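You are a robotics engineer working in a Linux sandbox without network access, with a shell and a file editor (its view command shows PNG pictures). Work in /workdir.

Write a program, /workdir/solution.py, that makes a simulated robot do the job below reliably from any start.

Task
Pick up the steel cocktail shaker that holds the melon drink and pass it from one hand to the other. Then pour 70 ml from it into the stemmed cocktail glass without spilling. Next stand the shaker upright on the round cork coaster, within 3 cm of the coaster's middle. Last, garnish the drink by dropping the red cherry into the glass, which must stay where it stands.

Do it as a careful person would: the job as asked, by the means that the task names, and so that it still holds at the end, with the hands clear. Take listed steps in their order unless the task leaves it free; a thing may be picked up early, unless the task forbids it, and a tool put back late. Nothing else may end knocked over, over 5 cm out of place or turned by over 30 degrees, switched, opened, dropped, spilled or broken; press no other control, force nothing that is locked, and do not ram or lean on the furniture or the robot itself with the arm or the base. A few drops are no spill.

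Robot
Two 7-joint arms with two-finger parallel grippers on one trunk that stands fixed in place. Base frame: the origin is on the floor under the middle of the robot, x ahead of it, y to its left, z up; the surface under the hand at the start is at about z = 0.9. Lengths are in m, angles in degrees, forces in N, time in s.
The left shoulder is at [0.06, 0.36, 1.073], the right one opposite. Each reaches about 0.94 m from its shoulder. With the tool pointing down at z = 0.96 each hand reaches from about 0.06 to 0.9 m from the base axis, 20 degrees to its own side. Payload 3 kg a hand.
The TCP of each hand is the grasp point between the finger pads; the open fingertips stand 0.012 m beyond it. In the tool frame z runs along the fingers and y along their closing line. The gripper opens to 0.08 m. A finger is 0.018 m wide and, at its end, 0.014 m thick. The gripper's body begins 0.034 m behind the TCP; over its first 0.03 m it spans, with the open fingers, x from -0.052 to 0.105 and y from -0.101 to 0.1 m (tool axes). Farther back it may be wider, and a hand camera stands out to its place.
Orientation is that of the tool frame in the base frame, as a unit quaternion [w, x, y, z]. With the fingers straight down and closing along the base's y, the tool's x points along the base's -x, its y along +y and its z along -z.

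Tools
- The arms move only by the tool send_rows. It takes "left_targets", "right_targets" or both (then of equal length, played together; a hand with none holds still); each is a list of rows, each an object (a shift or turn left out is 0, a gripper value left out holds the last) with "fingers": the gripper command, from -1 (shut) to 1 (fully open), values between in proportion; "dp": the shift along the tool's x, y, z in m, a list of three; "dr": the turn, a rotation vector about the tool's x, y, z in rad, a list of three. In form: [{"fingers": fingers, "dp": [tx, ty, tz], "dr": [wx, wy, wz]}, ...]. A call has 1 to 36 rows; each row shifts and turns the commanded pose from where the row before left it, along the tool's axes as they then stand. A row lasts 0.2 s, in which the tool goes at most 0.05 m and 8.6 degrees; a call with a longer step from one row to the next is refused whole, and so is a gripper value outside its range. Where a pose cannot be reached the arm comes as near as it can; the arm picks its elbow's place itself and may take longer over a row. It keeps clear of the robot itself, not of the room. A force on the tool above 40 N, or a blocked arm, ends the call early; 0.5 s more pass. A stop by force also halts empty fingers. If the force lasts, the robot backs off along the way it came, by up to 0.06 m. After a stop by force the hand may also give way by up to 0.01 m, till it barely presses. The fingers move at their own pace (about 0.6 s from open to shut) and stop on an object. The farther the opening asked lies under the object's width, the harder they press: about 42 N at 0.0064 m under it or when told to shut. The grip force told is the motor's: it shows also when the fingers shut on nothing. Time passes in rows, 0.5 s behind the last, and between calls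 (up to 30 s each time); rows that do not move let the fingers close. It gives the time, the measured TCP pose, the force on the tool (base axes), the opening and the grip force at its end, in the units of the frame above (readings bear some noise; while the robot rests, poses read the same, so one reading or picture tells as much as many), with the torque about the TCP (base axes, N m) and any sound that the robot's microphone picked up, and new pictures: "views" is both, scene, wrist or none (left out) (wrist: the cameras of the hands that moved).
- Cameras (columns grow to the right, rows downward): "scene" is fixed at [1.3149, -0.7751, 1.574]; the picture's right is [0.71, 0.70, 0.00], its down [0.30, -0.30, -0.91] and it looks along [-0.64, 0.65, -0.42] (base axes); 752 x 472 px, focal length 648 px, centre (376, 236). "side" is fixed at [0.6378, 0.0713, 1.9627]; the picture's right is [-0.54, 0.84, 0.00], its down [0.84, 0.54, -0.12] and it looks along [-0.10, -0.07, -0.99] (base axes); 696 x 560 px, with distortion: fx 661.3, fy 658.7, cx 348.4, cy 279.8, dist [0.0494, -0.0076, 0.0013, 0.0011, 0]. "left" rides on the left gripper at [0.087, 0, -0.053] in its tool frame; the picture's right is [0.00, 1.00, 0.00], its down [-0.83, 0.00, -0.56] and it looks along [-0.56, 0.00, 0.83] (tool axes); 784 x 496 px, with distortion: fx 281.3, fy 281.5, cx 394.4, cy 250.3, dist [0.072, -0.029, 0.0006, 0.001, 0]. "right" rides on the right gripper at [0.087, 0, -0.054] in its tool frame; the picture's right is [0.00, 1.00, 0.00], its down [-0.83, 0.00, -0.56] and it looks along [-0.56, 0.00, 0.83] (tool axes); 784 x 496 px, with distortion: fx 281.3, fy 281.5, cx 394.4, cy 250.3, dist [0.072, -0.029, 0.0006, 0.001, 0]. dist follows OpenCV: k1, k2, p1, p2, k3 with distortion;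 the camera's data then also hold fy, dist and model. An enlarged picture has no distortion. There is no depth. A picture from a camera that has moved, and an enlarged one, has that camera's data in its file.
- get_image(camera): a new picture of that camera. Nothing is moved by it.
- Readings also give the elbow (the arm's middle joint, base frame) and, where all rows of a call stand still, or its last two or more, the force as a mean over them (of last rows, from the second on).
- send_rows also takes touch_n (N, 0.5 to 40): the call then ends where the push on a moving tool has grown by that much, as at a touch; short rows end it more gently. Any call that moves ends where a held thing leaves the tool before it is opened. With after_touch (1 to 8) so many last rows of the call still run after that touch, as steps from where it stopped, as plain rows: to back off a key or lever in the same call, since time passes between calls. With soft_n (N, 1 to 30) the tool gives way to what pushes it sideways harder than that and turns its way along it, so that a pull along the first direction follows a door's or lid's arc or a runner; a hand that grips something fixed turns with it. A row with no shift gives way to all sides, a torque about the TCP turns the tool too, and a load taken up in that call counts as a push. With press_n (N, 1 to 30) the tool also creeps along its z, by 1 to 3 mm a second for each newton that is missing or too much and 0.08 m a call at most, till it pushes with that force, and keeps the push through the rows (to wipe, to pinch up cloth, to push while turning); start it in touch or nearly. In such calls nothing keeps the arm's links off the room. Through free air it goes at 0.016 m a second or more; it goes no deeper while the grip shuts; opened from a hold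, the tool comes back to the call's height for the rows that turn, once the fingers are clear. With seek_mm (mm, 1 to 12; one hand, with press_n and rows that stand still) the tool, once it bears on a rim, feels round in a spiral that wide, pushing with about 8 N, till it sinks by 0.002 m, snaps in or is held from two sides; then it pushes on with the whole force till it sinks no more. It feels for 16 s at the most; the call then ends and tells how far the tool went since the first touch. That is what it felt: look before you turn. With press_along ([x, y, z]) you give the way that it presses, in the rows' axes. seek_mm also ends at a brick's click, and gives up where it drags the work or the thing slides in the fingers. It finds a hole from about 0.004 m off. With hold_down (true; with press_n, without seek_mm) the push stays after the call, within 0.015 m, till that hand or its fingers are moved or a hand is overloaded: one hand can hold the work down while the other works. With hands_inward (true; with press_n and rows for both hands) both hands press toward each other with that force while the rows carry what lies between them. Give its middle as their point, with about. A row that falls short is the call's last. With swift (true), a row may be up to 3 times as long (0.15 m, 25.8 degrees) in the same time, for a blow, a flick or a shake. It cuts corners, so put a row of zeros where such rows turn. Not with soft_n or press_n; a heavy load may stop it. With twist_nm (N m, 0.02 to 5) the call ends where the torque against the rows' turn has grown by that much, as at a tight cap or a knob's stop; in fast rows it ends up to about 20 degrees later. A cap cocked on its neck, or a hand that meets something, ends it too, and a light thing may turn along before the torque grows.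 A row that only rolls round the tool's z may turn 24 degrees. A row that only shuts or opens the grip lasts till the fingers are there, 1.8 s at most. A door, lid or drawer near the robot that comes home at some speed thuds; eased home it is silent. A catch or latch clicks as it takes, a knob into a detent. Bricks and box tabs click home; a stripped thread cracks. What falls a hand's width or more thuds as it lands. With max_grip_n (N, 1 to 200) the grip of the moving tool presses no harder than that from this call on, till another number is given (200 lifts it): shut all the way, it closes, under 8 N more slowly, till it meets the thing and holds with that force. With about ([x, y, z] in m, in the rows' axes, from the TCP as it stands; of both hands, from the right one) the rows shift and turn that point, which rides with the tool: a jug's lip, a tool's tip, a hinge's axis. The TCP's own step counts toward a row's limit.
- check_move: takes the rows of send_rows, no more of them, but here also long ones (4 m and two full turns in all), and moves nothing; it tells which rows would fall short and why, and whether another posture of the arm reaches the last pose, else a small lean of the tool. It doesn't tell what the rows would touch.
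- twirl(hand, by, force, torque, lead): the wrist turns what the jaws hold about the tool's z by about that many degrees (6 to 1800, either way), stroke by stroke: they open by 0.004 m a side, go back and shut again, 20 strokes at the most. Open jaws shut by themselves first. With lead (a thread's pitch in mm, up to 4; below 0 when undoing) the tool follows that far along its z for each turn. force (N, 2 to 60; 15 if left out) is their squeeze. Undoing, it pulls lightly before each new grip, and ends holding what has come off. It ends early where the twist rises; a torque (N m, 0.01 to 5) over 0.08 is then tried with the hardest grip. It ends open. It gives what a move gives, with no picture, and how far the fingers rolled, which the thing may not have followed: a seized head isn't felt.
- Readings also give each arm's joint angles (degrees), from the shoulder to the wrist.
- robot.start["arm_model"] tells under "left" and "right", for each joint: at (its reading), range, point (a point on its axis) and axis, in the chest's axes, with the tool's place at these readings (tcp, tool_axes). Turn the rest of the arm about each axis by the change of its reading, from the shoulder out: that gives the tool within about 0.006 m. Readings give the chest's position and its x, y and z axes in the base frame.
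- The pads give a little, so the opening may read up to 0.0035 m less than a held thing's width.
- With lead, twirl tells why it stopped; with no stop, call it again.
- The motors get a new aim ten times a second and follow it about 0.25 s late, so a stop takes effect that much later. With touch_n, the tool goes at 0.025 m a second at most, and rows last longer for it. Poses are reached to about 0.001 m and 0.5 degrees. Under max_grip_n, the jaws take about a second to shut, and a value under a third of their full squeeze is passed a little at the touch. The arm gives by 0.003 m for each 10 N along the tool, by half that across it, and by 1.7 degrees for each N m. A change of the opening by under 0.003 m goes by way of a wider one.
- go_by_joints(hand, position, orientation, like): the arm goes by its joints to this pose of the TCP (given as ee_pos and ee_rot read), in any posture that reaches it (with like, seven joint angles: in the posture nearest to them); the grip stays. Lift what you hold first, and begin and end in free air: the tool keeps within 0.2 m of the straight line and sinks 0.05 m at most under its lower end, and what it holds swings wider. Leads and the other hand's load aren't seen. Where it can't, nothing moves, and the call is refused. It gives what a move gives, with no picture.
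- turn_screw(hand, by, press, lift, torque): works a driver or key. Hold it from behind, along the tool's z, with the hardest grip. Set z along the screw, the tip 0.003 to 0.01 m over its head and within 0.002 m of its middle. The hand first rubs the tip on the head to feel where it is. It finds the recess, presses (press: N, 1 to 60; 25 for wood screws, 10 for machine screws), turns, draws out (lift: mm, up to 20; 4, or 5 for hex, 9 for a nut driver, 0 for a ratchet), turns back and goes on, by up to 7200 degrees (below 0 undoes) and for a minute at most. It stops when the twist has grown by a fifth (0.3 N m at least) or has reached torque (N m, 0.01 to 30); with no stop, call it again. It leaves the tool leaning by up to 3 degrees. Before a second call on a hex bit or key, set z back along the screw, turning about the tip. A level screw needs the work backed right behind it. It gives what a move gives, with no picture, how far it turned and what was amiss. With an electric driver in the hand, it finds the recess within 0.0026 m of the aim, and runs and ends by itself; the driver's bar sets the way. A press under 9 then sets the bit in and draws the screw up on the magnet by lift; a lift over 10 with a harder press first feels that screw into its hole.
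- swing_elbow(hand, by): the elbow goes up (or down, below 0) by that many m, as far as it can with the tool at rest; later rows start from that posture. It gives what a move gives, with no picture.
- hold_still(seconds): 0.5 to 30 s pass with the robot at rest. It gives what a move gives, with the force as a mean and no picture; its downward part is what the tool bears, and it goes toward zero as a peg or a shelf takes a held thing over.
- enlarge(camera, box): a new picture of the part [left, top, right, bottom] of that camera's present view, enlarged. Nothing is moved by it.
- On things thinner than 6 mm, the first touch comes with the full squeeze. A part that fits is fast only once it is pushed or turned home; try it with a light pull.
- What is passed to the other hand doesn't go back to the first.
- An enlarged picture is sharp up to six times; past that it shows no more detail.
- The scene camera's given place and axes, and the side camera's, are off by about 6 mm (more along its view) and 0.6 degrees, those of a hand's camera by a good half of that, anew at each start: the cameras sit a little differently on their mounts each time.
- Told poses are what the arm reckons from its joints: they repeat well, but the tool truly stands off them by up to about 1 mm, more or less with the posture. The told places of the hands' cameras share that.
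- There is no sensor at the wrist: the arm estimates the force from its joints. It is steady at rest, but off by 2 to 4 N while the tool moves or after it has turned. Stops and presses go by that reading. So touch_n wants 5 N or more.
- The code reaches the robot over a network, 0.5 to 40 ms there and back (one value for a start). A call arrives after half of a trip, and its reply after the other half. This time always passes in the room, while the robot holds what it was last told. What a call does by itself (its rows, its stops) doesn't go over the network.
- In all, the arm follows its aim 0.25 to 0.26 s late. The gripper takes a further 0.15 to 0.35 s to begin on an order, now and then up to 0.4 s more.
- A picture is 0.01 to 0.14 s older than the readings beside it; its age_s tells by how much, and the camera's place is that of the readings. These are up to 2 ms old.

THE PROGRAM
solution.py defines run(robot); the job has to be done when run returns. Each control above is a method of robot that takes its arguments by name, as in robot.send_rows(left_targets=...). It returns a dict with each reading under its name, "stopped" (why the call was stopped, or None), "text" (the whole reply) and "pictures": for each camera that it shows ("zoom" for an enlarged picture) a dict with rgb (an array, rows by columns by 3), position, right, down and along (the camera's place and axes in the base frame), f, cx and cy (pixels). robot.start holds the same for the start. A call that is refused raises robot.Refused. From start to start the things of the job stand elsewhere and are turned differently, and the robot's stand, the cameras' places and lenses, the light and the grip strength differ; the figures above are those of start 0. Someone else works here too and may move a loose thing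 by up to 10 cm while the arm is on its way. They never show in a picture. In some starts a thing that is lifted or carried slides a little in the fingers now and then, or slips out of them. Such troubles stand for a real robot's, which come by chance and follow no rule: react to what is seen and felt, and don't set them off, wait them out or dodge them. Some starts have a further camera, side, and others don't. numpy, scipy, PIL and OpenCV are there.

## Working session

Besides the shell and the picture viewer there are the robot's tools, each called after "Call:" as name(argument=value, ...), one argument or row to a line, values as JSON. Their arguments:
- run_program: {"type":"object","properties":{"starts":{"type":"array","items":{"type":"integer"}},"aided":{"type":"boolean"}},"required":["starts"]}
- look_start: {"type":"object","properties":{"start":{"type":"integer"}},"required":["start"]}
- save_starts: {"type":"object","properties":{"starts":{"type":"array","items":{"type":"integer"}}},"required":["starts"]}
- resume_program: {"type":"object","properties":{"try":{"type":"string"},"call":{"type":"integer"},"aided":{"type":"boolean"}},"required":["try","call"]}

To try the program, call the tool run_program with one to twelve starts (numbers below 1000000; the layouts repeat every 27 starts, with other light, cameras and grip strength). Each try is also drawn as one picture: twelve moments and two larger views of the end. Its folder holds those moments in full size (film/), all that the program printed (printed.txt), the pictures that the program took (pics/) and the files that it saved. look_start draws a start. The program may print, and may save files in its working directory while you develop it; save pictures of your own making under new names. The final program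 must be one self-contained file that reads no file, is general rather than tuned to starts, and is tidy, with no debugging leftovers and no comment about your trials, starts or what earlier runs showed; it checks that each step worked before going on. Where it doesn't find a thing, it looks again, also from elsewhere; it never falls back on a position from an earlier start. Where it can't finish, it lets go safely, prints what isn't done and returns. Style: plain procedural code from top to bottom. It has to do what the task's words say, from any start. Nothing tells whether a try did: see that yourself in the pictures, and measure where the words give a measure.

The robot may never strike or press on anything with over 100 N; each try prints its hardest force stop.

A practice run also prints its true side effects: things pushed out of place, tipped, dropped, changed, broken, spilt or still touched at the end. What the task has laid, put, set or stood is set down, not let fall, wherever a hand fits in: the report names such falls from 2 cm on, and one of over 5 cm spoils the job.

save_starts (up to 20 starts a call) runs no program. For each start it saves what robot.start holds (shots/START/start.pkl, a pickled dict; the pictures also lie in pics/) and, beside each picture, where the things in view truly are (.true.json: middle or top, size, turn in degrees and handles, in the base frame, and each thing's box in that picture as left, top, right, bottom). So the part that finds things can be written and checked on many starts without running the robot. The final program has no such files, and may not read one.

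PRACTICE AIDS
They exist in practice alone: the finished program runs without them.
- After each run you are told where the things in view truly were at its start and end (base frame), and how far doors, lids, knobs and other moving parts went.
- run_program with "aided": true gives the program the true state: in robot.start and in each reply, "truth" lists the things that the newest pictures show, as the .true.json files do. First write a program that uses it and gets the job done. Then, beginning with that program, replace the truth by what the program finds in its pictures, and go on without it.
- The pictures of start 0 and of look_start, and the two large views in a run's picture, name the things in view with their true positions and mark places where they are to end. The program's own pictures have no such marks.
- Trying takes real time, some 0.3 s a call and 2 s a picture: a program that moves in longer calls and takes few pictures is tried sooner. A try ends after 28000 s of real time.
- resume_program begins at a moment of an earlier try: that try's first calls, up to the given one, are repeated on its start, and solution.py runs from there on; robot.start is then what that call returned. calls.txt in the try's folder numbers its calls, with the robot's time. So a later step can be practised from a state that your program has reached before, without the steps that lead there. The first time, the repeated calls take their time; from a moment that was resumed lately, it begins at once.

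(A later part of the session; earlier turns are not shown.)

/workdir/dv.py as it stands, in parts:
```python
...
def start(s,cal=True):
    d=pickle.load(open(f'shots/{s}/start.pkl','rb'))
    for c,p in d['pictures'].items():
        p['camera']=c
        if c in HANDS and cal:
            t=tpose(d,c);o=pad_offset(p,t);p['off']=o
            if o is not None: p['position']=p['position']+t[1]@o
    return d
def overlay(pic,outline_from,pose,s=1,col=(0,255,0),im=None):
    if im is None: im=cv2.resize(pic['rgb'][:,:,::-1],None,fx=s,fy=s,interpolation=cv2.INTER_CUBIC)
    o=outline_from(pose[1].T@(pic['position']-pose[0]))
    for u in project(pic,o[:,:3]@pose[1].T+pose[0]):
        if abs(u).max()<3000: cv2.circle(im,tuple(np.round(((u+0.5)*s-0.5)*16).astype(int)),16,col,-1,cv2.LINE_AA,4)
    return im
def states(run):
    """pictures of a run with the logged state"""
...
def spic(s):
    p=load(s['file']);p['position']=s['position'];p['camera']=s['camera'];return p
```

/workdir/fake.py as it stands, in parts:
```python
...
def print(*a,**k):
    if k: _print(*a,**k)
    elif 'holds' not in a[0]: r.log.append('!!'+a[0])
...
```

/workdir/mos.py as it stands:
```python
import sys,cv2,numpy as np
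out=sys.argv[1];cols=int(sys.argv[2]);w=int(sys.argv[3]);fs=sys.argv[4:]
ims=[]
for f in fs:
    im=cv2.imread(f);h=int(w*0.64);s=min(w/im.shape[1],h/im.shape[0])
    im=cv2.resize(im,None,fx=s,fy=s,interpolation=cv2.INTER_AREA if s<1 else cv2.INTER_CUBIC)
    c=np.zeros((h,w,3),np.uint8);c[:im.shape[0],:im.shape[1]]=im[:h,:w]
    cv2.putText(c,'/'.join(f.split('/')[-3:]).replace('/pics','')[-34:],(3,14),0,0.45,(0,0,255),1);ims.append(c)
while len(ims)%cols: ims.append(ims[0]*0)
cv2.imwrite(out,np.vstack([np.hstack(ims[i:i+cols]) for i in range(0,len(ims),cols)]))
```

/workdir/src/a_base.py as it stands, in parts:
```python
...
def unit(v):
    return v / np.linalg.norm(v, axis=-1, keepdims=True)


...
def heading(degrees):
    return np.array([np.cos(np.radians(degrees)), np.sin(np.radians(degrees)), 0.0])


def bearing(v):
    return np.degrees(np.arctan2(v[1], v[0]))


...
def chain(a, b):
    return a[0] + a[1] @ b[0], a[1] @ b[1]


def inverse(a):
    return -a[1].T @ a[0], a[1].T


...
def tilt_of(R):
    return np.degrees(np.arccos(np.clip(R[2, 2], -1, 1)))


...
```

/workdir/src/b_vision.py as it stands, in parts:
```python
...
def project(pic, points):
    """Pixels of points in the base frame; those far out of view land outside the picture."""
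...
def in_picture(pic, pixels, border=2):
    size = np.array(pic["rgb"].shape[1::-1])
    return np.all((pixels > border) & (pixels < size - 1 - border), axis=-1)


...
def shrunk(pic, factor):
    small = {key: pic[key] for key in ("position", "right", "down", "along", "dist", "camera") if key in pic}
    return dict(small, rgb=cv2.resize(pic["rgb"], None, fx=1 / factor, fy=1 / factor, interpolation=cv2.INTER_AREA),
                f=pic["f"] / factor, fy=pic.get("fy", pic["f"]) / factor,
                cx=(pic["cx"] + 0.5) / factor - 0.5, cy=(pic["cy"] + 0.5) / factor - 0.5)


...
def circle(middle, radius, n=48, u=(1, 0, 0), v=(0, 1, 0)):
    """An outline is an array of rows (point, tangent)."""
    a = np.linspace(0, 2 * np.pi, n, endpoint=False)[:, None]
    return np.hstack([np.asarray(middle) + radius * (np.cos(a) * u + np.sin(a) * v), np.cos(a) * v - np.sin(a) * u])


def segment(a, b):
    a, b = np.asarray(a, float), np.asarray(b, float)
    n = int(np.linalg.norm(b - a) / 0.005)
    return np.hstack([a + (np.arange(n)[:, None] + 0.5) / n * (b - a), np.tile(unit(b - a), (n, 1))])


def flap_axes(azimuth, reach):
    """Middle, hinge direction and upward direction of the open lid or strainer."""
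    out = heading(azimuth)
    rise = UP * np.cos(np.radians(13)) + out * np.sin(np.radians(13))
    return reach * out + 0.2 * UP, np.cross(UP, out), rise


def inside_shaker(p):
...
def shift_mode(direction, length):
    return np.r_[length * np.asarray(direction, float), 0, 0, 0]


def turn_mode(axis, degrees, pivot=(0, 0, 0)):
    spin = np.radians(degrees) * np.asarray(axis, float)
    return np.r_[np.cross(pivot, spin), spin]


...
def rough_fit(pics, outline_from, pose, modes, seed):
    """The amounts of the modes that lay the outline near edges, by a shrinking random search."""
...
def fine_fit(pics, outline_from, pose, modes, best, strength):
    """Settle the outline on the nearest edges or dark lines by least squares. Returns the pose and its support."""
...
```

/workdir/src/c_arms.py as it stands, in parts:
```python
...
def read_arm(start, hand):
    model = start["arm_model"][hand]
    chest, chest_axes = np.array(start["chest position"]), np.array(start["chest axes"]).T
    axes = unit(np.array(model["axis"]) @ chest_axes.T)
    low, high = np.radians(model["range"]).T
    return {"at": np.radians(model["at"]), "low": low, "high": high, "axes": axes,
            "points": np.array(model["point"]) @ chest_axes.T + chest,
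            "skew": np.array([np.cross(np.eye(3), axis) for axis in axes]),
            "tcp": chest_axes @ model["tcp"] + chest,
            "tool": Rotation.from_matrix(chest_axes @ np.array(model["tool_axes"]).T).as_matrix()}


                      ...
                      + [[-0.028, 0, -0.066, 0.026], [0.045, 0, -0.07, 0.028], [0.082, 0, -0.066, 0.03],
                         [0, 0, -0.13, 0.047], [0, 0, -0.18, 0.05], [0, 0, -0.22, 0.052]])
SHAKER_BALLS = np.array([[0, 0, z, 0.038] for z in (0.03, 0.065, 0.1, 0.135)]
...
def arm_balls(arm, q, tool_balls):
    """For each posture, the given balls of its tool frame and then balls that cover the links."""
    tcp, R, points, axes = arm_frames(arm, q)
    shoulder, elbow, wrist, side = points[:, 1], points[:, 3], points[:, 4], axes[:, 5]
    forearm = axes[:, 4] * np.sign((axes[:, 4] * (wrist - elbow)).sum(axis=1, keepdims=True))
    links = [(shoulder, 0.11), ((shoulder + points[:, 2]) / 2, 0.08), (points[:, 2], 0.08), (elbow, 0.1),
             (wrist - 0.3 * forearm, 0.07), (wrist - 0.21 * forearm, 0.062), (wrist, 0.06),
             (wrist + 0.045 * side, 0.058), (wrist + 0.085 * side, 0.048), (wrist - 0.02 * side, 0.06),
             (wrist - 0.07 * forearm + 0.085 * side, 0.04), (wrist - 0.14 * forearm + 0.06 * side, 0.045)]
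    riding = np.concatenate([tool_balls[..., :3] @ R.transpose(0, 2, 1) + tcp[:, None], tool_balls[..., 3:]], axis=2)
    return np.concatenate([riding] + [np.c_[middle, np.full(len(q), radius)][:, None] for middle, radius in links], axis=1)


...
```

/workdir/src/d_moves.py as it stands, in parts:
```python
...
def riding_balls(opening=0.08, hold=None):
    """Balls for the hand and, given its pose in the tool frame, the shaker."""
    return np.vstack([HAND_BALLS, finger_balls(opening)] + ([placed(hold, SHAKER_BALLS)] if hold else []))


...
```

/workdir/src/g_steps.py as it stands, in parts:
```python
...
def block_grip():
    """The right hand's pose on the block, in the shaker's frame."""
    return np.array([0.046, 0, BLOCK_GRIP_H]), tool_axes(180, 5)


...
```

View /workdir/tmp/m.png

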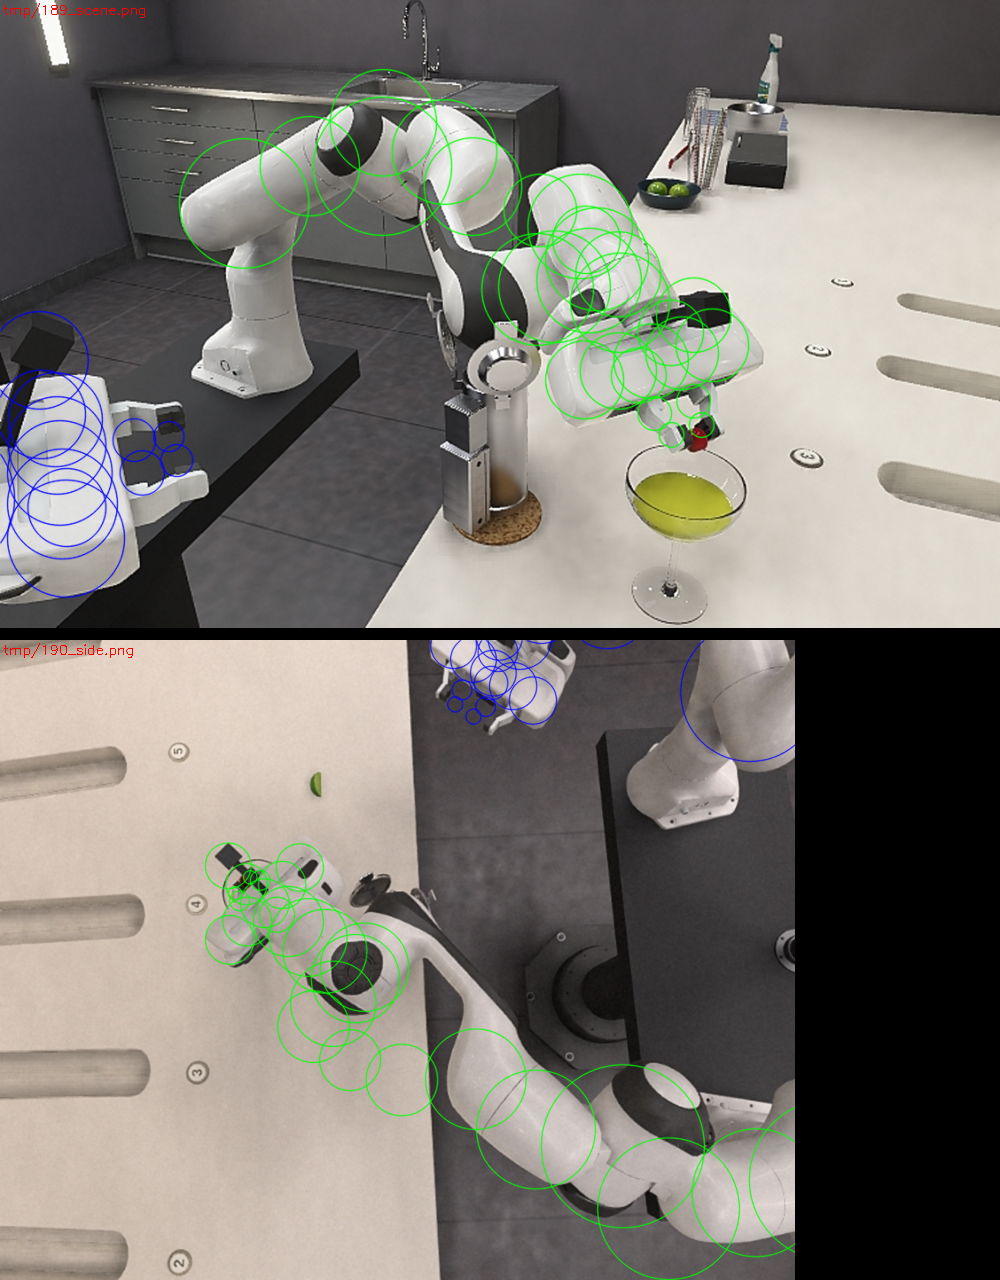

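```bash
cd /workdir; ls runs/016_start24/film runs/016_start24/pics | head -60; head -50 runs/016_start24/calls.txt; cat runs/017_start24/pics/190_side.json; grep -n "#" runs/016_start24/printed.txt | head -70 | cut -c1-200
```

```text
runs/016_start24/film:
00_0s.png
01_19s.png
02_31s.png
03_50s.png
04_76s.png
05_101s.png
06_117s.png
07_145s.png
08_172s.png
09_200s.png
10_231s.png
11_254s.png

runs/016_start24/pics:
000_left.json
000_left.png
000_right.json
000_right.png
000_scene.json
000_scene.png
000_side.json
000_side.png
005_left.json
005_left.png
007_left.json
007_left.png
012_left.json
012_left.png
015_left.json
015_left.png
020_left.json
020_left.png
022_left.json
022_left.png
023_right.json
023_right.png
031_right.json
031_right.png
035_left.json
035_left.png
036_left.json
036_left.png
037_zoom.json
037_zoom.png
038_left.json
038_left.png
039_right.json
039_right.png
042_right.json
042_right.png
044_zoom.json
044_zoom.png
045_right.json
045_right.png
048_zoom.json
048_zoom.png
049_right.json
049_right.png
051_zoom.json
1 7.6 s send_rows
2 13.6 s send_rows
3 13.6 s get_image
4 16.4 s send_rows
5 16.4 s get_image
6 19.4 s send_rows
7 21.0 s send_rows
8 22.4 s send_rows
9 22.4 s get_image
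10 25.1 s send_rows
11 25.1 s get_image
12 26.5 s send_rows
13 30.6 s send_rows
14 31.7 s send_rows
15 31.7 s get_image
16 34.3 s send_rows
17 34.3 s get_image
18 34.3 s get_image
19 37.9 s send_rows
20 39.5 s send_rows
21 40.6 s send_rows
22 42.3 s send_rows
23 44.4 s send_rows
24 44.4 s get_image
25 49.7 s send_rows
26 53.9 s send_rows
27 53.9 s get_image
28 54.5 s get_image
29 54.5 s enlarge
30 54.6 s get_image
31 54.6 s get_image
32 60.0 s send_rows
33 60.0 s get_image
34 64.4 s send_rows
35 64.4 s enlarge
36 64.5 s get_image
37 68.4 s send_rows
38 68.4 s enlarge
39 68.5 s get_image
40 72.4 s send_rows
41 72.4 s enlarge
42 72.5 s get_image
43 76.4 s send_rows
44 76.4 s enlarge
45 76.5 s get_image
46 80.4 s send_rows
47 80.4 s enlarge
48 80.5 s get_image
49 84.4 s send_rows
50 84.4 s enlarge
{"position": [0.6274, 0.1957, 1.9678], "right": [-0.999, 0.0456, 0.0], "down": [0.0448, 0.9834, -0.1756], "along": [-0.008, -0.1754, -0.9845], "f": 546.1, "cx": 348.4, "cy": 279.8, "fy": 544.0, "dist": [0.0494, -0.0076, 0.0013, 0.0011, 0], "model": "radial", "age_s": 0.05}1:  SPOT #0 shaker ['scene', 'right', 'left', 'side'] shift 0.0 [0.7761 0.3332 0.9   ] -0.8 ERR [-0.9 -2.8]
2:  SPOT #0 glass ['scene', 'right', 'left', 'side'] shift 0.0 [ 0.8384 -0.0842  1.04  ] 0.0 ERR [-1.6 -1.2]
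3:  SPOT #0 coaster ['scene', 'right', 'left', 'side'] shift 0.0 [ 0.6427 -0.0327  0.906 ] 0.0 ERR [-1.3  0.3]
4:  SPOT #0 cherry ['scene', 'right', 'left', 'side'] shift 0.0 [0.8073 0.1567 0.91  ] 0.0 ERR [ 0.3 -1.3]
5:   #1 8s send r18 [ 0.5   -0.301  1.28 ] [  1  -8 -21 119  72 114  64] F [-2.3, -1.0, -0.1] w 0.0799 0.1  
7:   #2 14s send l25 [0.672 0.385 1.133] [  0  -3 -11 132 123  53  40] F [-1.9, -1.5, 2.3] w 0.0799 0.0  
9:  SPOT #3 shaker ['left'] shift 0.0048 [0.7779 0.3377 0.9   ] -0.7 ERR [0.9 1.7]
10:  SPOT #3 glass ['left'] shift None [ 0.8384 -0.0842  1.04  ] 0.0 ERR [-1.6 -1.2]
11:   #4 16s send l4 [0.7   0.375 1.012] [ -1  14 -10 129 132  62  28] F [-2.5, -2.0, 2.8] w 0.0799 0.1  
12:  SPOT #5 shaker ['left'] shift 0.0016 [0.7785 0.3364 0.9   ] 0.1 ERR [1.5 0.4]
13:   #6 19s send l8 [0.76  0.338 1.008] [  2  22  -8 118 136  57  29] F [-1.7, 0.8, 2.7] w 0.0799 0.2  
14:   #7 21s send l1 [0.76  0.338 1.008] [  2  22  -8 118 136  56  29] F [-1.2, -0.3, 3.3] w 0.0677 28.1  
15:   #8 22s send l4 [0.761 0.337 1.038] [  2  19  -7 118 136  54  31] F [-0.5, -1.5, -5.1] w 0.0677 28.3  
16:  HOLD #9 ['left'] sup 0.63 tcp [-0.0009 -0.      0.1069] pitch 3.2 mid [0.7779 0.3374 1.0097] tilt 0.5 yaw -89.2 {'centre': [0.778, 0.336, 1.009], 'yaw': -90.0, 'tilt': 1, 'foot_top_z': [0.93, 1.0
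17:   #10 25s send l8 [0.76  0.336 1.184] [  3   7  -6 113 125  42  46] F [-2.1, -0.1, -2.9] w 0.0677 27.8  
18:  HOLD #11 ['left'] sup 0.64 tcp [-0.0006 -0.0005  0.1068] pitch 2.8 mid [0.777  0.3369 1.1559] tilt 0.2 yaw -89.7 {'centre': [0.778, 0.335, 1.155], 'yaw': -90.0, 'tilt': 0, 'foot_top_z': [1.076, 1
19:   #12 26s send l1 [0.76  0.338 1.182] [  3   7  -6 114 125  42  46] F [-1.6, -1.1, -2.4] w 0.0677 28.7  
21:   #13 31s send l18 [0.499 0.    1.182] [ 14   0   5 124  89  86  56] F [-1.4, 0.6, -4.7] w 0.0677 28.1  
22:   #14 32s send r1 [ 0.5  -0.3   1.28] [  1  -8 -21 119  72 114  64] F [-0.6, -2.1, 0.6] w 0.066 0.1  
23:  HOLD #15 ['left'] sup 0.60 tcp [-0.0002  0.0001  0.1062] pitch 3.6 mid [ 0.5027 -0.0156  1.1556] tilt 0.9 yaw -165.5 {'centre': [0.502, -0.017, 1.154], 'yaw': -165.0, 'tilt': 1, 'foot_top_z': [1.
24:   #16 34s send r7 [ 0.53  -0.122  1.16 ] [ 12   2  -9 124  79  96  54] F [-1.2, -2.0, 1.0] w 0.066 0.0  
25:  HOLD #18 ['left', 'right'] sup 0.62 tcp [ 0.0005 -0.0002  0.1067] pitch 2.7 mid [ 0.503  -0.0147  1.1549] tilt 0.1 yaw -164.7 {'centre': [0.502, -0.017, 1.155], 'yaw': -165.0, 'tilt': 1, 'foot_to
26:   #19 38s send r9 [ 0.511 -0.044  1.151] [ 17   2  -3 125  85  88  54] F [-1.6, -2.3, 0.2] w 0.066 0.1  
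27:   #20 40s send r1 [ 0.51  -0.044  1.151] [ 17   2  -3 125  85  88  53] F [-2.3, -1.3, 0.0] w 0.0422 27.9  
28:   #21 41s send l1 [0.499 0.    1.183] [ 14   0   5 124  90  86  56] F [-0.5, -0.6, 1.5] w 0.0799 0.0  
29:   #22 42s send l6 [0.519 0.073 1.186] [  9   0   0 124  84  94  56] F [-3.0, -0.5, 3.7] w 0.0799 0.1  
30:   #23 44s send l8 [0.546 0.289 1.342] [ -5   1 -14 102  78 122  72] F [-2.0, -1.5, 1.6] w 0.0799 0.1  
31:  HOLD #24 ['right'] sup 0.51 tcp [0.0389 0.0013 0.0678] pitch -1.1 mid [ 0.5031 -0.0211  1.1589] tilt 6.6 yaw -164.7 {'centre': [0.503, -0.017, 1.154], 'yaw': -165.0, 'tilt': 1, 'foot_top_z': [1.0
33:   #25 50s send r17 [ 0.896 -0.214  1.144] [  1  56  -9  49 101  81  75] F [-2.0, -1.5, 0.7] w 0.0422 28.1  
34:   #26 54s send l14 [0.751 0.042 1.076] [ 18  25   1 104 129  50  37] F [-1.1, -1.2, 3.2] w 0.0799 0.0  
36:  SPOT #27 glass ['left'] shift 0.0042 [ 0.8397 -0.0802  1.04  ] 0.0 ERR [-0.3  2.8]
38:  HOLD #31 ['left', 'right'] sup 0.52 tcp [ 0.0477 -0.0005  0.0766] pitch 5.5 mid [ 0.9036 -0.1843  1.1501] tilt 6.2 yaw -195.0 {'centre': [0.902, -0.188, 1.151], 'yaw': 165.0, 'tilt': 6, 'foot_top
39:   #32 60s send r18 [ 0.874 -0.192  1.102] [ 21  40 -23  72  75  53  42] F [-1.7, 0.7, -6.7] w 0.0422 27.9  
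40:  HOLD #33 ['right'] sup 0.54 tcp [ 0.049  -0.0006  0.0778] pitch 5.9 mid [ 0.8872 -0.1664  1.0864] tilt 54.3 yaw -209.0 {'centre': [0.884, -0.169, 1.09], 'yaw': 180.0, 'tilt': 55, 'foot_top_z': [0
41:   #34 64s send r13 [ 0.874 -0.192  1.102] [ 23  40 -25  72  76  54  42] F [-1.4, 0.3, -7.3] w 0.0422 28.1  
43:  HOLD #36 ['right'] sup 0.55 tcp [ 0.0491 -0.0007  0.0781] pitch 5.8 mid [ 0.8874 -0.1669  1.0857] tilt 54.4 yaw -208.8 {'centre': [0.884, -0.169, 1.089], 'yaw': -180.0, 'tilt': 55, 'foot_top_z': 
44:   #37 68s send r14 [ 0.874 -0.192  1.103] [ 23  40 -25  72  75  53  41] F [-1.7, -1.4, -6.6] w 0.0422 27.9  
46:  HOLD #39 ['right'] sup 0.58 tcp [ 0.0494 -0.0008  0.0779] pitch 5.9 mid [ 0.8877 -0.167   1.0863] tilt 56.7 yaw -209.9 {'centre': [0.884, -0.169, 1.09], 'yaw': -178.0, 'tilt': 57, 'foot_top_z': [
47:   #40 72s send r14 [ 0.873 -0.191  1.105] [ 24  39 -26  73  74  51  40] F [-2.7, -0.2, -7.3] w 0.0422 28.3  
49:  HOLD #42 ['right'] sup 0.60 tcp [ 0.049  -0.0007  0.0779] pitch 5.9 mid [ 0.8876 -0.167   1.0882] tilt 59.3 yaw -211.5 {'centre': [0.884, -0.169, 1.092], 'yaw': -176.0, 'tilt': 60, 'foot_top_z': 
50:   #43 76s send r14 [ 0.873 -0.191  1.107] [ 25  39 -26  74  73  49  38] F [-2.0, -0.2, -6.9] w 0.0422 27.8  
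52:  HOLD #45 ['right'] sup 0.62 tcp [ 0.0488 -0.0007  0.0778] pitch 5.8 mid [ 0.8875 -0.1672  1.0894] tilt 62.2 yaw -213.5 {'centre': [0.884, -0.169, 1.093], 'yaw': -174.0, 'tilt': 63, 'foot_top_z': 
53:   #46 80s send r14 [ 0.872 -0.19   1.109] [ 26  38 -26  74  72  47  38] F [-2.2, 0.2, -6.4] w 0.0422 28.2  
55:  HOLD #48 ['right'] sup 0.60 tcp [ 0.049  -0.0007  0.0775] pitch 5.8 mid [ 0.8872 -0.1671  1.0909] tilt 64.4 yaw -214.7 {'centre': [0.883, -0.169, 1.094], 'yaw': -172.0, 'tilt': 65, 'foot_top_z': 
56:   #49 84s send r14 [ 0.871 -0.19   1.111] [ 27  38 -26  75  71  45  36] F [-2.0, -0.1, -6.9] w 0.0422 27.7  
58:  HOLD #51 ['right'] sup 0.61 tcp [ 0.0492 -0.0008  0.078 ] pitch 5.9 mid [ 0.8875 -0.167   1.0922] tilt 66.9 yaw -216.6 {'centre': [0.883, -0.169, 1.096], 'yaw': -170.0, 'tilt': 68, 'foot_top_z': 
59:   #52 88s send r14 [ 0.87  -0.188  1.113] [ 28  37 -27  76  70  43  36] F [-1.0, -1.1, -6.5] w 0.0422 27.9  
61:  HOLD #54 ['right'] sup 0.63 tcp [ 0.0491 -0.0007  0.0782] pitch 5.8 mid [ 0.8869 -0.1667  1.0945] tilt 69.7 yaw -218.3 {'centre': [0.883, -0.168, 1.098], 'yaw': -167.0, 'tilt': 70, 'foot_top_z': 
62:   #55 92s send r14 [ 0.87  -0.187  1.114] [ 29  37 -27  77  68  41  35] F [-1.7, 0.7, -6.2] w 0.0422 28.1  
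64:  HOLD #57 ['right'] sup 0.63 tcp [ 0.0485 -0.0008  0.0781] pitch 5.8 mid [ 0.8869 -0.1665  1.0956] tilt 72.0 yaw -220.4 {'centre': [0.882, -0.167, 1.099], 'yaw': -165.0, 'tilt': 73, 'foot_top_z': 
65:   #58 96s send r14 [ 0.868 -0.186  1.117] [ 31  37 -29  78  69  40  34] F [-1.6, 0.8, -5.8] w 0.0422 27.7  
67:  HOLD #60 ['right'] sup 0.62 tcp [ 0.0487 -0.0005  0.0782] pitch 5.9 mid [ 0.8857 -0.1658  1.0978] tilt 74.3 yaw -222.0 {'centre': [0.882, -0.167, 1.101], 'yaw': -163.0, 'tilt': 75, 'foot_top_z': 
68:   #61 100s send r14 [ 0.868 -0.184  1.119] [ 32  36 -30  78  68  38  33] F [-1.8, 1.8, -7.2] w 0.0422 28.0  
70:  HOLD #63 ['right'] sup 0.63 tcp [ 0.0488 -0.0005  0.0782] pitch 5.8 mid [ 0.8857 -0.1646  1.0992] tilt 77.0 yaw -224.1 {'centre': [0.881, -0.165, 1.103], 'yaw': -160.0, 'tilt': 78, 'foot_top_z': 
71:   #64 104s send r13 [ 0.867 -0.183  1.121] [ 33  36 -30  79  67  36  32] F [-1.9, -0.9, -6.3] w 0.0422 28.2  
73:  HOLD #66 ['right'] sup 0.64 tcp [ 0.049  -0.0004  0.0783] pitch 5.7 mid [ 0.8853 -0.1642  1.1006] tilt 79.0 yaw -225.7 {'centre': [0.881, -0.165, 1.104], 'yaw': -158.0, 'tilt': 80, 'foot_top_z': 
74:   #67 108s send r13 [ 0.867 -0.183  1.12 ] [ 32  36 -29  79  67  37  33] F [-1.8, 0.1, -7.3] w 0.0422 28.1  
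76:   #69 111s hold r0 [ 0.867 -0.183  1.12 ] [ 32  36 -29  79  67  37  33] F [-2.2, -0.2, -7.1] w 0.0422 28.3  
78:   #71 114s hold r0 [ 0.867 -0.183  1.12 ] [ 32  36 -29  79  67  37  33] F [-2.1, -0.4, -7.0] w 0.0422 27.8  
80:  HOLD #73 ['right'] sup 0.65 tcp [ 0.0493 -0.0005  0.0781] pitch 5.7 mid [ 0.8852 -0.1637  1.1003] tilt 78.3 yaw -225.3 {'centre': [0.881, -0.165, 1.104], 'yaw': -159.0, 'tilt': 79, 'foot_top_z': 
81:   #74 117s send r13 [ 0.867 -0.182  1.121] [ 33  36 -30  79  66  36  32] F [-2.2, 1.6, -7.2] w 0.0422 28.1  
83:   #76 120s hold r0 [ 0.867 -0.182  1.121] [ 33  36 -30  79  66  36  32] F [-2.0, 1.5, -7.3] w 0.0422 27.5  
85:   #78 123s hold r0 [ 0.867 -0.182  1.121] [ 33  36 -30  79  66  36  32] F [-1.9, 1.4, -6.9] w 0.0422 27.6  
87:  HOLD #80 ['right'] sup 0.64 tcp [ 0.049  -0.0009  0.0779] pitch 5.6 mid [ 0.8854 -0.1632  1.1012] tilt 79.7 yaw -226.3 {'centre': [0.881, -0.164, 1.104], 'yaw': -157.0, 'tilt': 80, 'foot_top_z': 
88:   #81 126s send r13 [ 0.867 -0.182  1.121] [ 33  36 -29  79  66  35  32] F [-1.9, 1.7, -7.0] w 0.0422 28.3  
90:   #83 129s hold r0 [ 0.867 -0.182  1.121] [ 33  36 -29  79  66  35  32] F [-1.8, 1.7, -7.3] w 0.0422 28.0  
92:   #85 132s hold r0 [ 0.867 -0.182  1.121] [ 33  36 -29  79  66  35  32] F [-1.6, 1.6, -7.3] w 0.0422 27.8  
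94:  HOLD #87 ['right'] sup 0.64 tcp [ 0.0491 -0.0005  0.0781] pitch 5.6 mid [ 0.8853 -0.1629  1.1011] tilt 79.9 yaw -226.5 {'centre': [0.881, -0.164, 1.105], 'yaw': -157.0, 'tilt': 80, 'foot_top_z': 
95:   #88 136s send r13 [ 0.867 -0.181  1.121] [ 33  36 -29  79  66  35  32] F [-1.8, -0.1, -6.9] w 0.0422 27.8  
97:   #90 138s hold r0 [ 0.867 -0.181  1.121] [ 33  36 -29  79  66  35  32] F [-1.6, -0.1, -7.0] w 0.0422 28.5  
```

```bash
cd /workdir; python3 - <<'E'
import re
s=open('src/c_arms.py').read()
s=s.replace('''            "tcp": chest_axes @ model["tcp"] + chest,''','''            "blade_side": -1 if hand == "left" else 1, "tcp": chest_axes @ model["tcp"] + chest,''')
s=s.replace("points[:, 4], axes[:, 5]\n","points[:, 4], arm[\"blade_side\"] * axes[:, 5]\n")
open('src/c_arms.py','w').write(s)
E
cat > t15.py <<'E'
from dv import *
def draw(p,d,q,out,s=1.5):
    im=cv2.resize(p['rgb'][:,:,::-1],None,fx=s,fy=s,interpolation=cv2.INTER_CUBIC)
    for h in HANDS:
        a=read_arm(d,h)
        B=arm_balls(a,np.radians(q[h])[None],riding_balls(0.08)[None])[0]
        for b in B:
            u=project(p,b[:3]); r=p['f']*b[3]/((b[:3]-p['position'])@p['along'])
            if r>0 and abs(u).max()<3000: cv2.circle(im,tuple(np.round(u*s).astype(int)),int(r*s),(0,200,0) if h=='left' else (255,0,0),1,cv2.LINE_AA)
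    cv2.imwrite(out,im)
if __name__=="__main__":
    for s in (24,5):
        d=start(s)
        for c in ('scene','side'):
            draw(d['pictures'][c],d,{h:d[h+'_joint angles'] for h in HANDS},f'tmp/{s}{c}.png')
E
python3 t15.py; python3 mos.py tmp/m.png 2 700 tmp/24scene.png tmp/24side.png tmp/5scene.png tmp/5side.png
```

```text
(no output)
```

View /workdir/tmp/m.png

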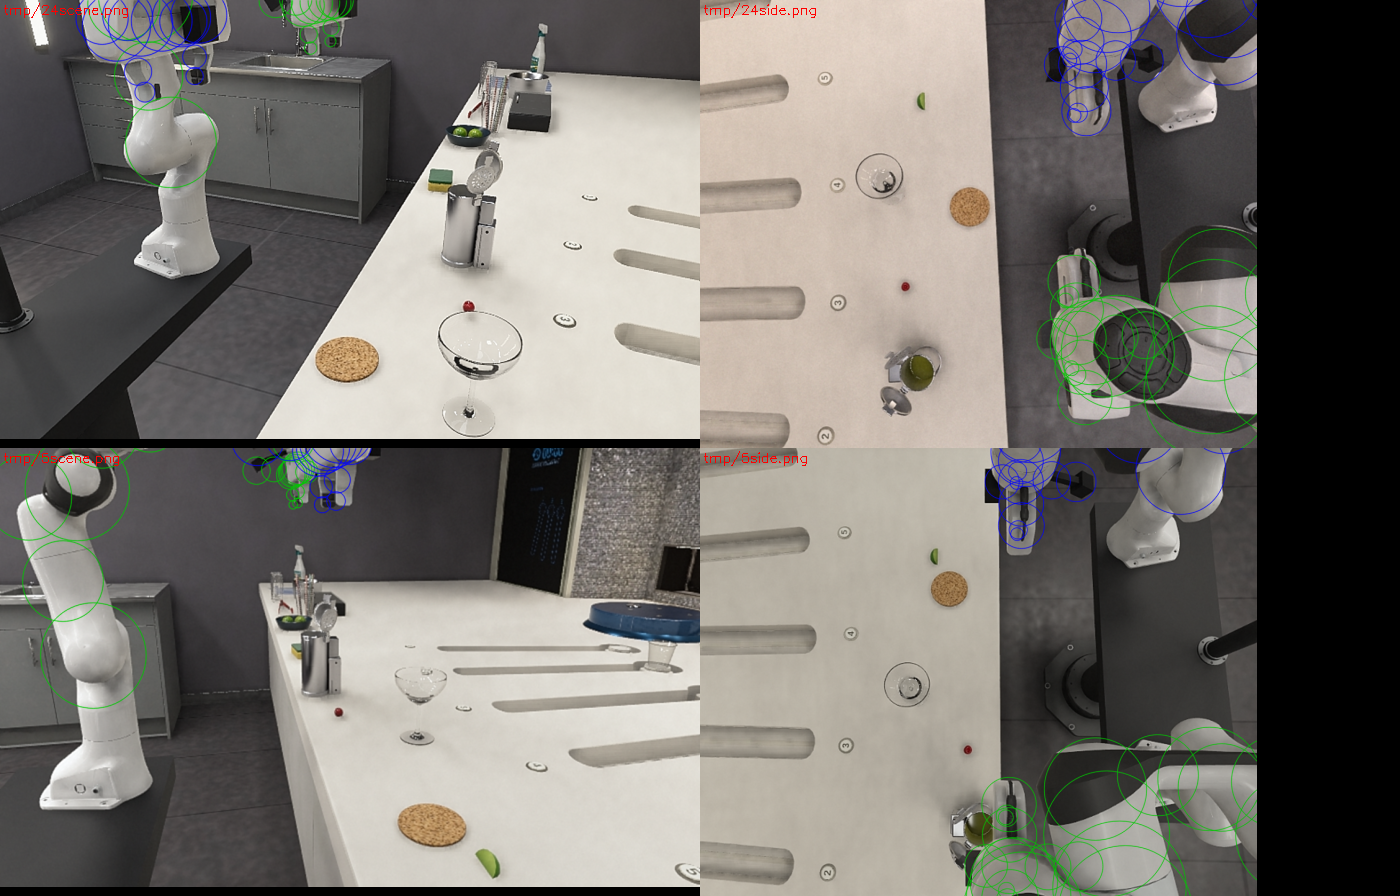

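```bash
cd /workdir; cat > t16.py <<'E'
from t15 import *
import re
outs=[]
for run in ('016_start24','016_start7','016_start3'):
    d=start(int(run.split('start')[1]))
    S=[s for s in states(run) if s['camera'] in('side','scene') and s['n']>0][:2]
    log=open(f'runs/{run}/printed.txt').read().split('\n')
    for s in S:
        q={h:d[h+'_joint angles'] for h in HANDS}
        for l in log:
            m=re.match(r'\s+#(\d+) \d+s \w+ ([lr])\d+ \[.*?\] \[(.*?)\]',l)
            if m and int(m[1])<=s['n']: q['left' if m[2]=='l' else 'right']=[float(x) for x in m[3].split()]
        o=f'tmp/{run}{s["camera"]}.png';draw(spic(s),d,q,o);outs.append(o)
print(*outs)
E
python3 mos.py tmp/m.png 2 700 $(python3 t16.py)
```

```text
(no output)
```

View /workdir/tmp/m.png

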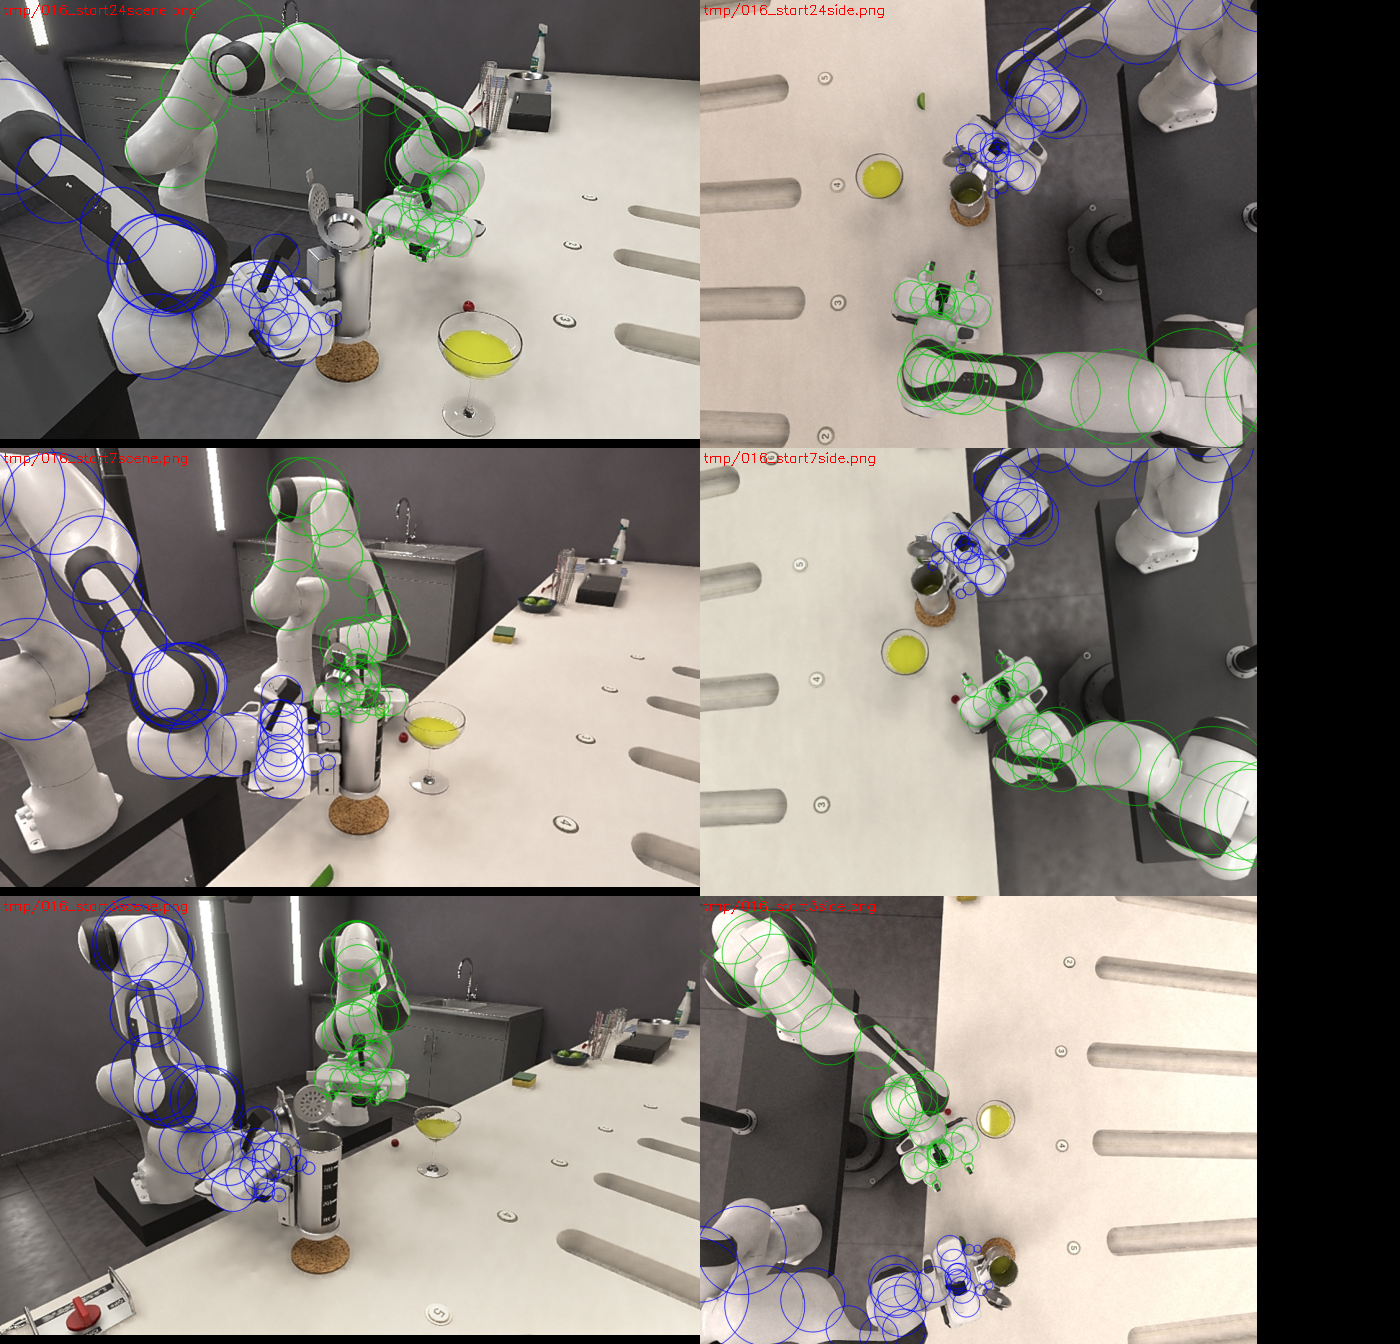

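```bash
cd /workdir; python3 - <<'E'
s=open('src/c_arms.py').read()
s=s.replace("[0, 0, -0.18, 0.05], [0, 0, -0.22, 0.052]])","[0, 0, -0.18, 0.05], [0, 0, -0.22, 0.052], [0, 0, -0.255, 0.05]])")
open('src/c_arms.py','w').write(s)
E
cat > t17.py <<'E'
from dv import *
run='016_start24'
S=[s for s in states(run) if s['n']==24][0]
p=spic(S); w=SimpleNamespace(hold=S['hold'],holder='right')
pose=chain(S['tools']['right'],S['hold'])
tcp, R = inverse(w.hold)
modes = np.array([shift_mode(R[:, 0], 0.012), shift_mode(R[:, 1], 0.0015), shift_mode(R[:, 2], 0.004), turn_mode(R[:, 1], 8, tcp), turn_mode(UP, 0.5)])
q=shrunk(p,2)
starts = [np.zeros(len(modes))] + [rough_fit([q], shaker_outline, pose, modes, seed) for seed in range(4)]
ims=[]
for k,st in enumerate(starts):
    f,sup=fine_fit([q],shaker_outline,pose,modes,st,edge_strength)
    g=chain(inverse(f),S['tools']['right']);print(st,sup,g[0],tilt_of(f[1]))
    cv2.imwrite(f'tmp/f{k}.png',overlay(p,shaker_outline,f))
cv2.imwrite(f'tmp/f5.png',overlay(p,shaker_outline,pose))
E
python3 t17.py; python3 mos.py tmp/m.png 2 640 tmp/f5.png tmp/f0.png tmp/f1.png tmp/f2.png; grep -h "HOLD" runs/016*/printed.txt | awk '{print $3,$4,$5,$6,$7,$8,$9,$10,$11,$12,$13,$14}' | grep -c .
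```

```text
[0. 0. 0. 0. 0.] 0.4442105424790573 [0.0461 0.0003 0.0755] 0.37925788065699745
[ 0.7111 -0.6645 -1.7301 -0.6905  0.4562] 0.5078799633834087 [0.0389 0.0013 0.0678] 6.577344724234269
[ 0.7365 -0.9931 -1.8839 -0.7592  1.6305] 0.5077853863533138 [0.0389 0.0013 0.0678] 6.562788603908827
[-0.1221  0.6858  0.8643  0.2463  0.3115] 0.4418665186542371 [ 0.0471 -0.0009  0.0767] 0.854663512470661
[ 0.7096 -0.7584 -1.7179 -0.6846  0.5382] 0.5071148152965774 [0.0389 0.0013 0.0678] 6.537734787699909
106
```

View /workdir/tmp/m.png

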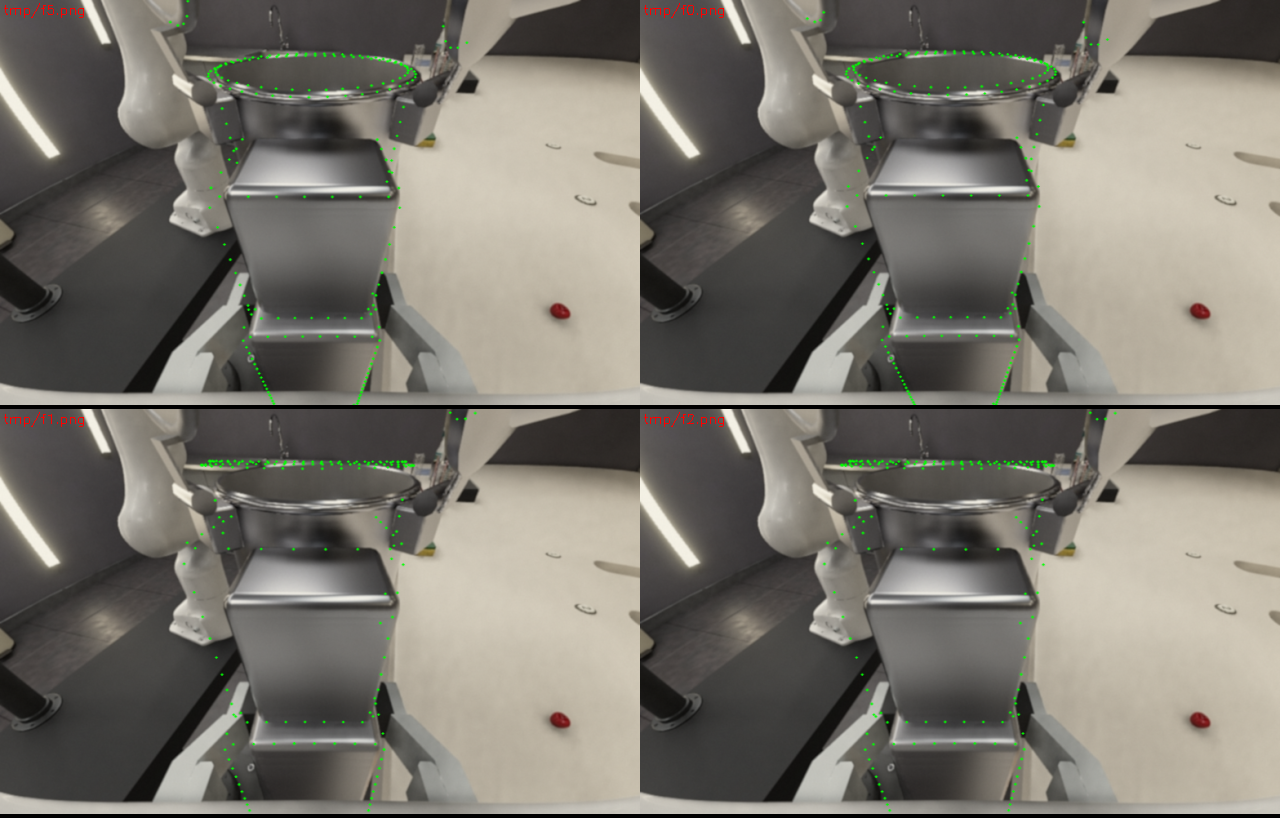

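```bash
cd /workdir; cat > t18.py <<'E'
from dv import *
import dv,re
G=dv.__dict__
cases=[]
for run in ('016_start24','016_start7','016_start3','016_start22','013_start1'):
    S=[s for s in states(run) if s['holder'] and s['camera'] in HANDS and not s['zoom']]
    last=None
    for i,s in enumerate(S):
        pose=chain(s['tools'][s['holder']],s['hold'])
        if s['holder']=='right' and s['camera']=='right' and 50<tilt_of(pose[1]) and i%6: continue
        p=spic(s)
        if s['camera']!=s['holder'] and not in_picture(p,project(p,pose[0]+0.1*pose[1][:,2]),30): continue
        hold=inverse(block_grip()) if s['holder']=='right' else s['hold']
        pose=chain(s['tools'][s['holder']],hold)
        tcp,R=inverse(hold)
        modes = np.array([shift_mode(R[:, 0], 0.005), shift_mode(R[:, 1], 0.0015), shift_mode(R[:, 2], 0.004), turn_mode(R[:, 1], 3, tcp), turn_mode(UP, 2)])
        cases.append((shrunk(p,2),pose,modes,s['holder']+s['camera']))
print(len(cases))
P=dict(H1=0.157,R1=0.035,H2=0.158,R2=0.0325,BR=0.0335,ax1=0.066,ah=0.021,az1=0.097,bx1=0.062,bh=0.018,bz0=0.100,bz1=0.147,ax0=0.033,bx0=0.034)
def outline_from(eye):
    G['BLOCKS']=((P['ax0'],P['ax1'],P['ah'],0.002,P['az1']),(P['bx0'],P['bx1'],P['bh'],P['bz0'],P['bz1']))
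    parts = [circle([0, 0, P['H1']], P['R1']), circle([0, 0, P['H2']], P['R2']), circle([0, 0, 0.001], 0.0345)]
    spread = np.degrees(np.arccos(min(1.0, BARREL_R / np.hypot(eye[0], eye[1]))))
    for side in (-1, 1):
        flank = P['BR'] * heading(bearing(eye) + side * spread)
        parts.append(segment(flank + 0.01 * UP, flank + 0.15 * UP))
    for x0, x1, half, z0, z1 in G['BLOCKS']:
        parts += [segment([x1, y, z0], [x1, y, z1]) for y in (-half, half)]
        for z in (z0, z1):
            parts += [segment([x1, -half, z], [x1, half, z])] + [segment([x0, y, z], [x1, y, z]) for y in (-half, half)]
    for azimuth, reach, radius in FLAPS:
        middle, along, rise = flap_axes(azimuth, reach)
        parts.append(circle(middle, radius, 36, along, rise))
    outline = np.vstack(parts)
    points = outline[:, None, :3]
    toward_eye = points + unit(eye - points) * np.arange(0.005, 0.2, 0.004)[:, None]
    return outline[~inside_shaker(toward_eye).any(axis=1)]
def score():
    r={}
    for p,pose,modes,k in cases:
        r.setdefault(k,[]).append(fine_fit([p],outline_from,pose,modes,np.zeros(5),edge_strength)[1])
    return np.mean([np.mean(v) for v in r.values()]),{k:(len(v),round(np.mean(v),3),round(min(v),2)) for k,v in r.items()}
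t=time.time();b=score();print(b,time.time()-t,flush=True)
for k in P:
    o=P[k];res=[]
    for dlt in (-0.003,-0.0015,0.0015,0.003):
        P[k]=o+dlt;res.append(score()[0]-b[0])
    P[k]=o;print(k,o,np.round(res,3),flush=True)
E
timeout 560 python3 t18.py
```

```text
93
(np.float64(0.6007491520397894), {'leftleft': (20, np.float64(0.667), 0.27), 'leftright': (5, np.float64(0.596), 0.55), 'rightright': (52, np.float64(0.589), 0.42), 'rightleft': (16, np.float64(0.55), 0.18)}) 3.1098194122314453
H1 0.157 [-0.045 -0.015 -0.003 -0.029]
R1 0.035 [ 0.001  0.002 -0.023 -0.04 ]
H2 0.158 [-0.025 -0.006 -0.009 -0.058]
R2 0.0325 [-0.028 -0.013 -0.003 -0.011]
BR 0.0335 [-0.005 -0.005 -0.01  -0.037]
ax1 0.066 [-0.011 -0.006  0.003 -0.001]
ah 0.021 [-0.019 -0.007 -0.008 -0.035]
az1 0.097 [-0.002 -0.001 -0.002 -0.007]
bx1 0.062 [ 0.016  0.008 -0.011 -0.016]
bh 0.018 [-0.011  0.013 -0.018 -0.022]
bz0 0.1 [-0.003 -0.001 -0.001 -0.006]
bz1 0.147 [-0.008  0.003 -0.008 -0.017]
ax0 0.033 [-0.004  0.001  0.    -0.   ]
bx0 0.034 [-0.004  0.     0.     0.002]
```

```bash
cd /workdir; python3 - <<'E'
s=open('t18.py').read()
s=s[:s.index("for k in P:")]+'''
best=b[0]
for step in (0.002,0.001,0.0005):
    for k in ('bx1','bh','bz1','R1','H1','H2','ax1','ah','az1','bz0'):
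        for sg in (-1,1):
            moved=False
            while True:
                P[k]+=sg*step;v=score()[0]
                if v>best+0.001: best=v;moved=True
                else: P[k]-=sg*step;break
            if moved: break
    print(step,{k:round(v,4) for k,v in P.items()},score(),flush=True)
'''
open('t18b.py','w').write(s)
E
timeout 570 python3 t18b.py
```

```text
93
(np.float64(0.6007491520397894), {'leftleft': (20, np.float64(0.667), 0.27), 'leftright': (5, np.float64(0.596), 0.55), 'rightright': (52, np.float64(0.589), 0.42), 'rightleft': (16, np.float64(0.55), 0.18)}) 3.0553040504455566
0.002 {'H1': 0.157, 'R1': 0.033, 'H2': 0.158, 'R2': 0.0325, 'BR': 0.0335, 'ax1': 0.066, 'ah': 0.019, 'az1': 0.099, 'bx1': 0.058, 'bh': 0.018, 'bz0': 0.1, 'bz1': 0.145, 'ax0': 0.033, 'bx0': 0.034} (np.float64(0.6268815631474122), {'leftleft': (20, np.float64(0.691), 0.3), 'leftright': (5, np.float64(0.605), 0.55), 'rightright': (52, np.float64(0.65), 0.47), 'rightleft': (16, np.float64(0.562), 0.19)})
0.001 {'H1': 0.158, 'R1': 0.033, 'H2': 0.158, 'R2': 0.0325, 'BR': 0.0335, 'ax1': 0.066, 'ah': 0.019, 'az1': 0.099, 'bx1': 0.058, 'bh': 0.018, 'bz0': 0.1, 'bz1': 0.145, 'ax0': 0.033, 'bx0': 0.034} (np.float64(0.6300316679922839), {'leftleft': (20, np.float64(0.691), 0.3), 'leftright': (5, np.float64(0.607), 0.55), 'rightright': (52, np.float64(0.661), 0.48), 'rightleft': (16, np.float64(0.562), 0.19)})
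0.0005 {'H1': 0.158, 'R1': 0.0325, 'H2': 0.158, 'R2': 0.0325, 'BR': 0.0335, 'ax1': 0.066, 'ah': 0.019, 'az1': 0.099, 'bx1': 0.058, 'bh': 0.0175, 'bz0': 0.1, 'bz1': 0.145, 'ax0': 0.033, 'bx0': 0.034} (np.float64(0.6321472578436378), {'leftleft': (20, np.float64(0.693), 0.32), 'leftright': (5, np.float64(0.609), 0.55), 'rightright': (52, np.float64(0.664), 0.47), 'rightleft': (16, np.float64(0.562), 0.19)})
```

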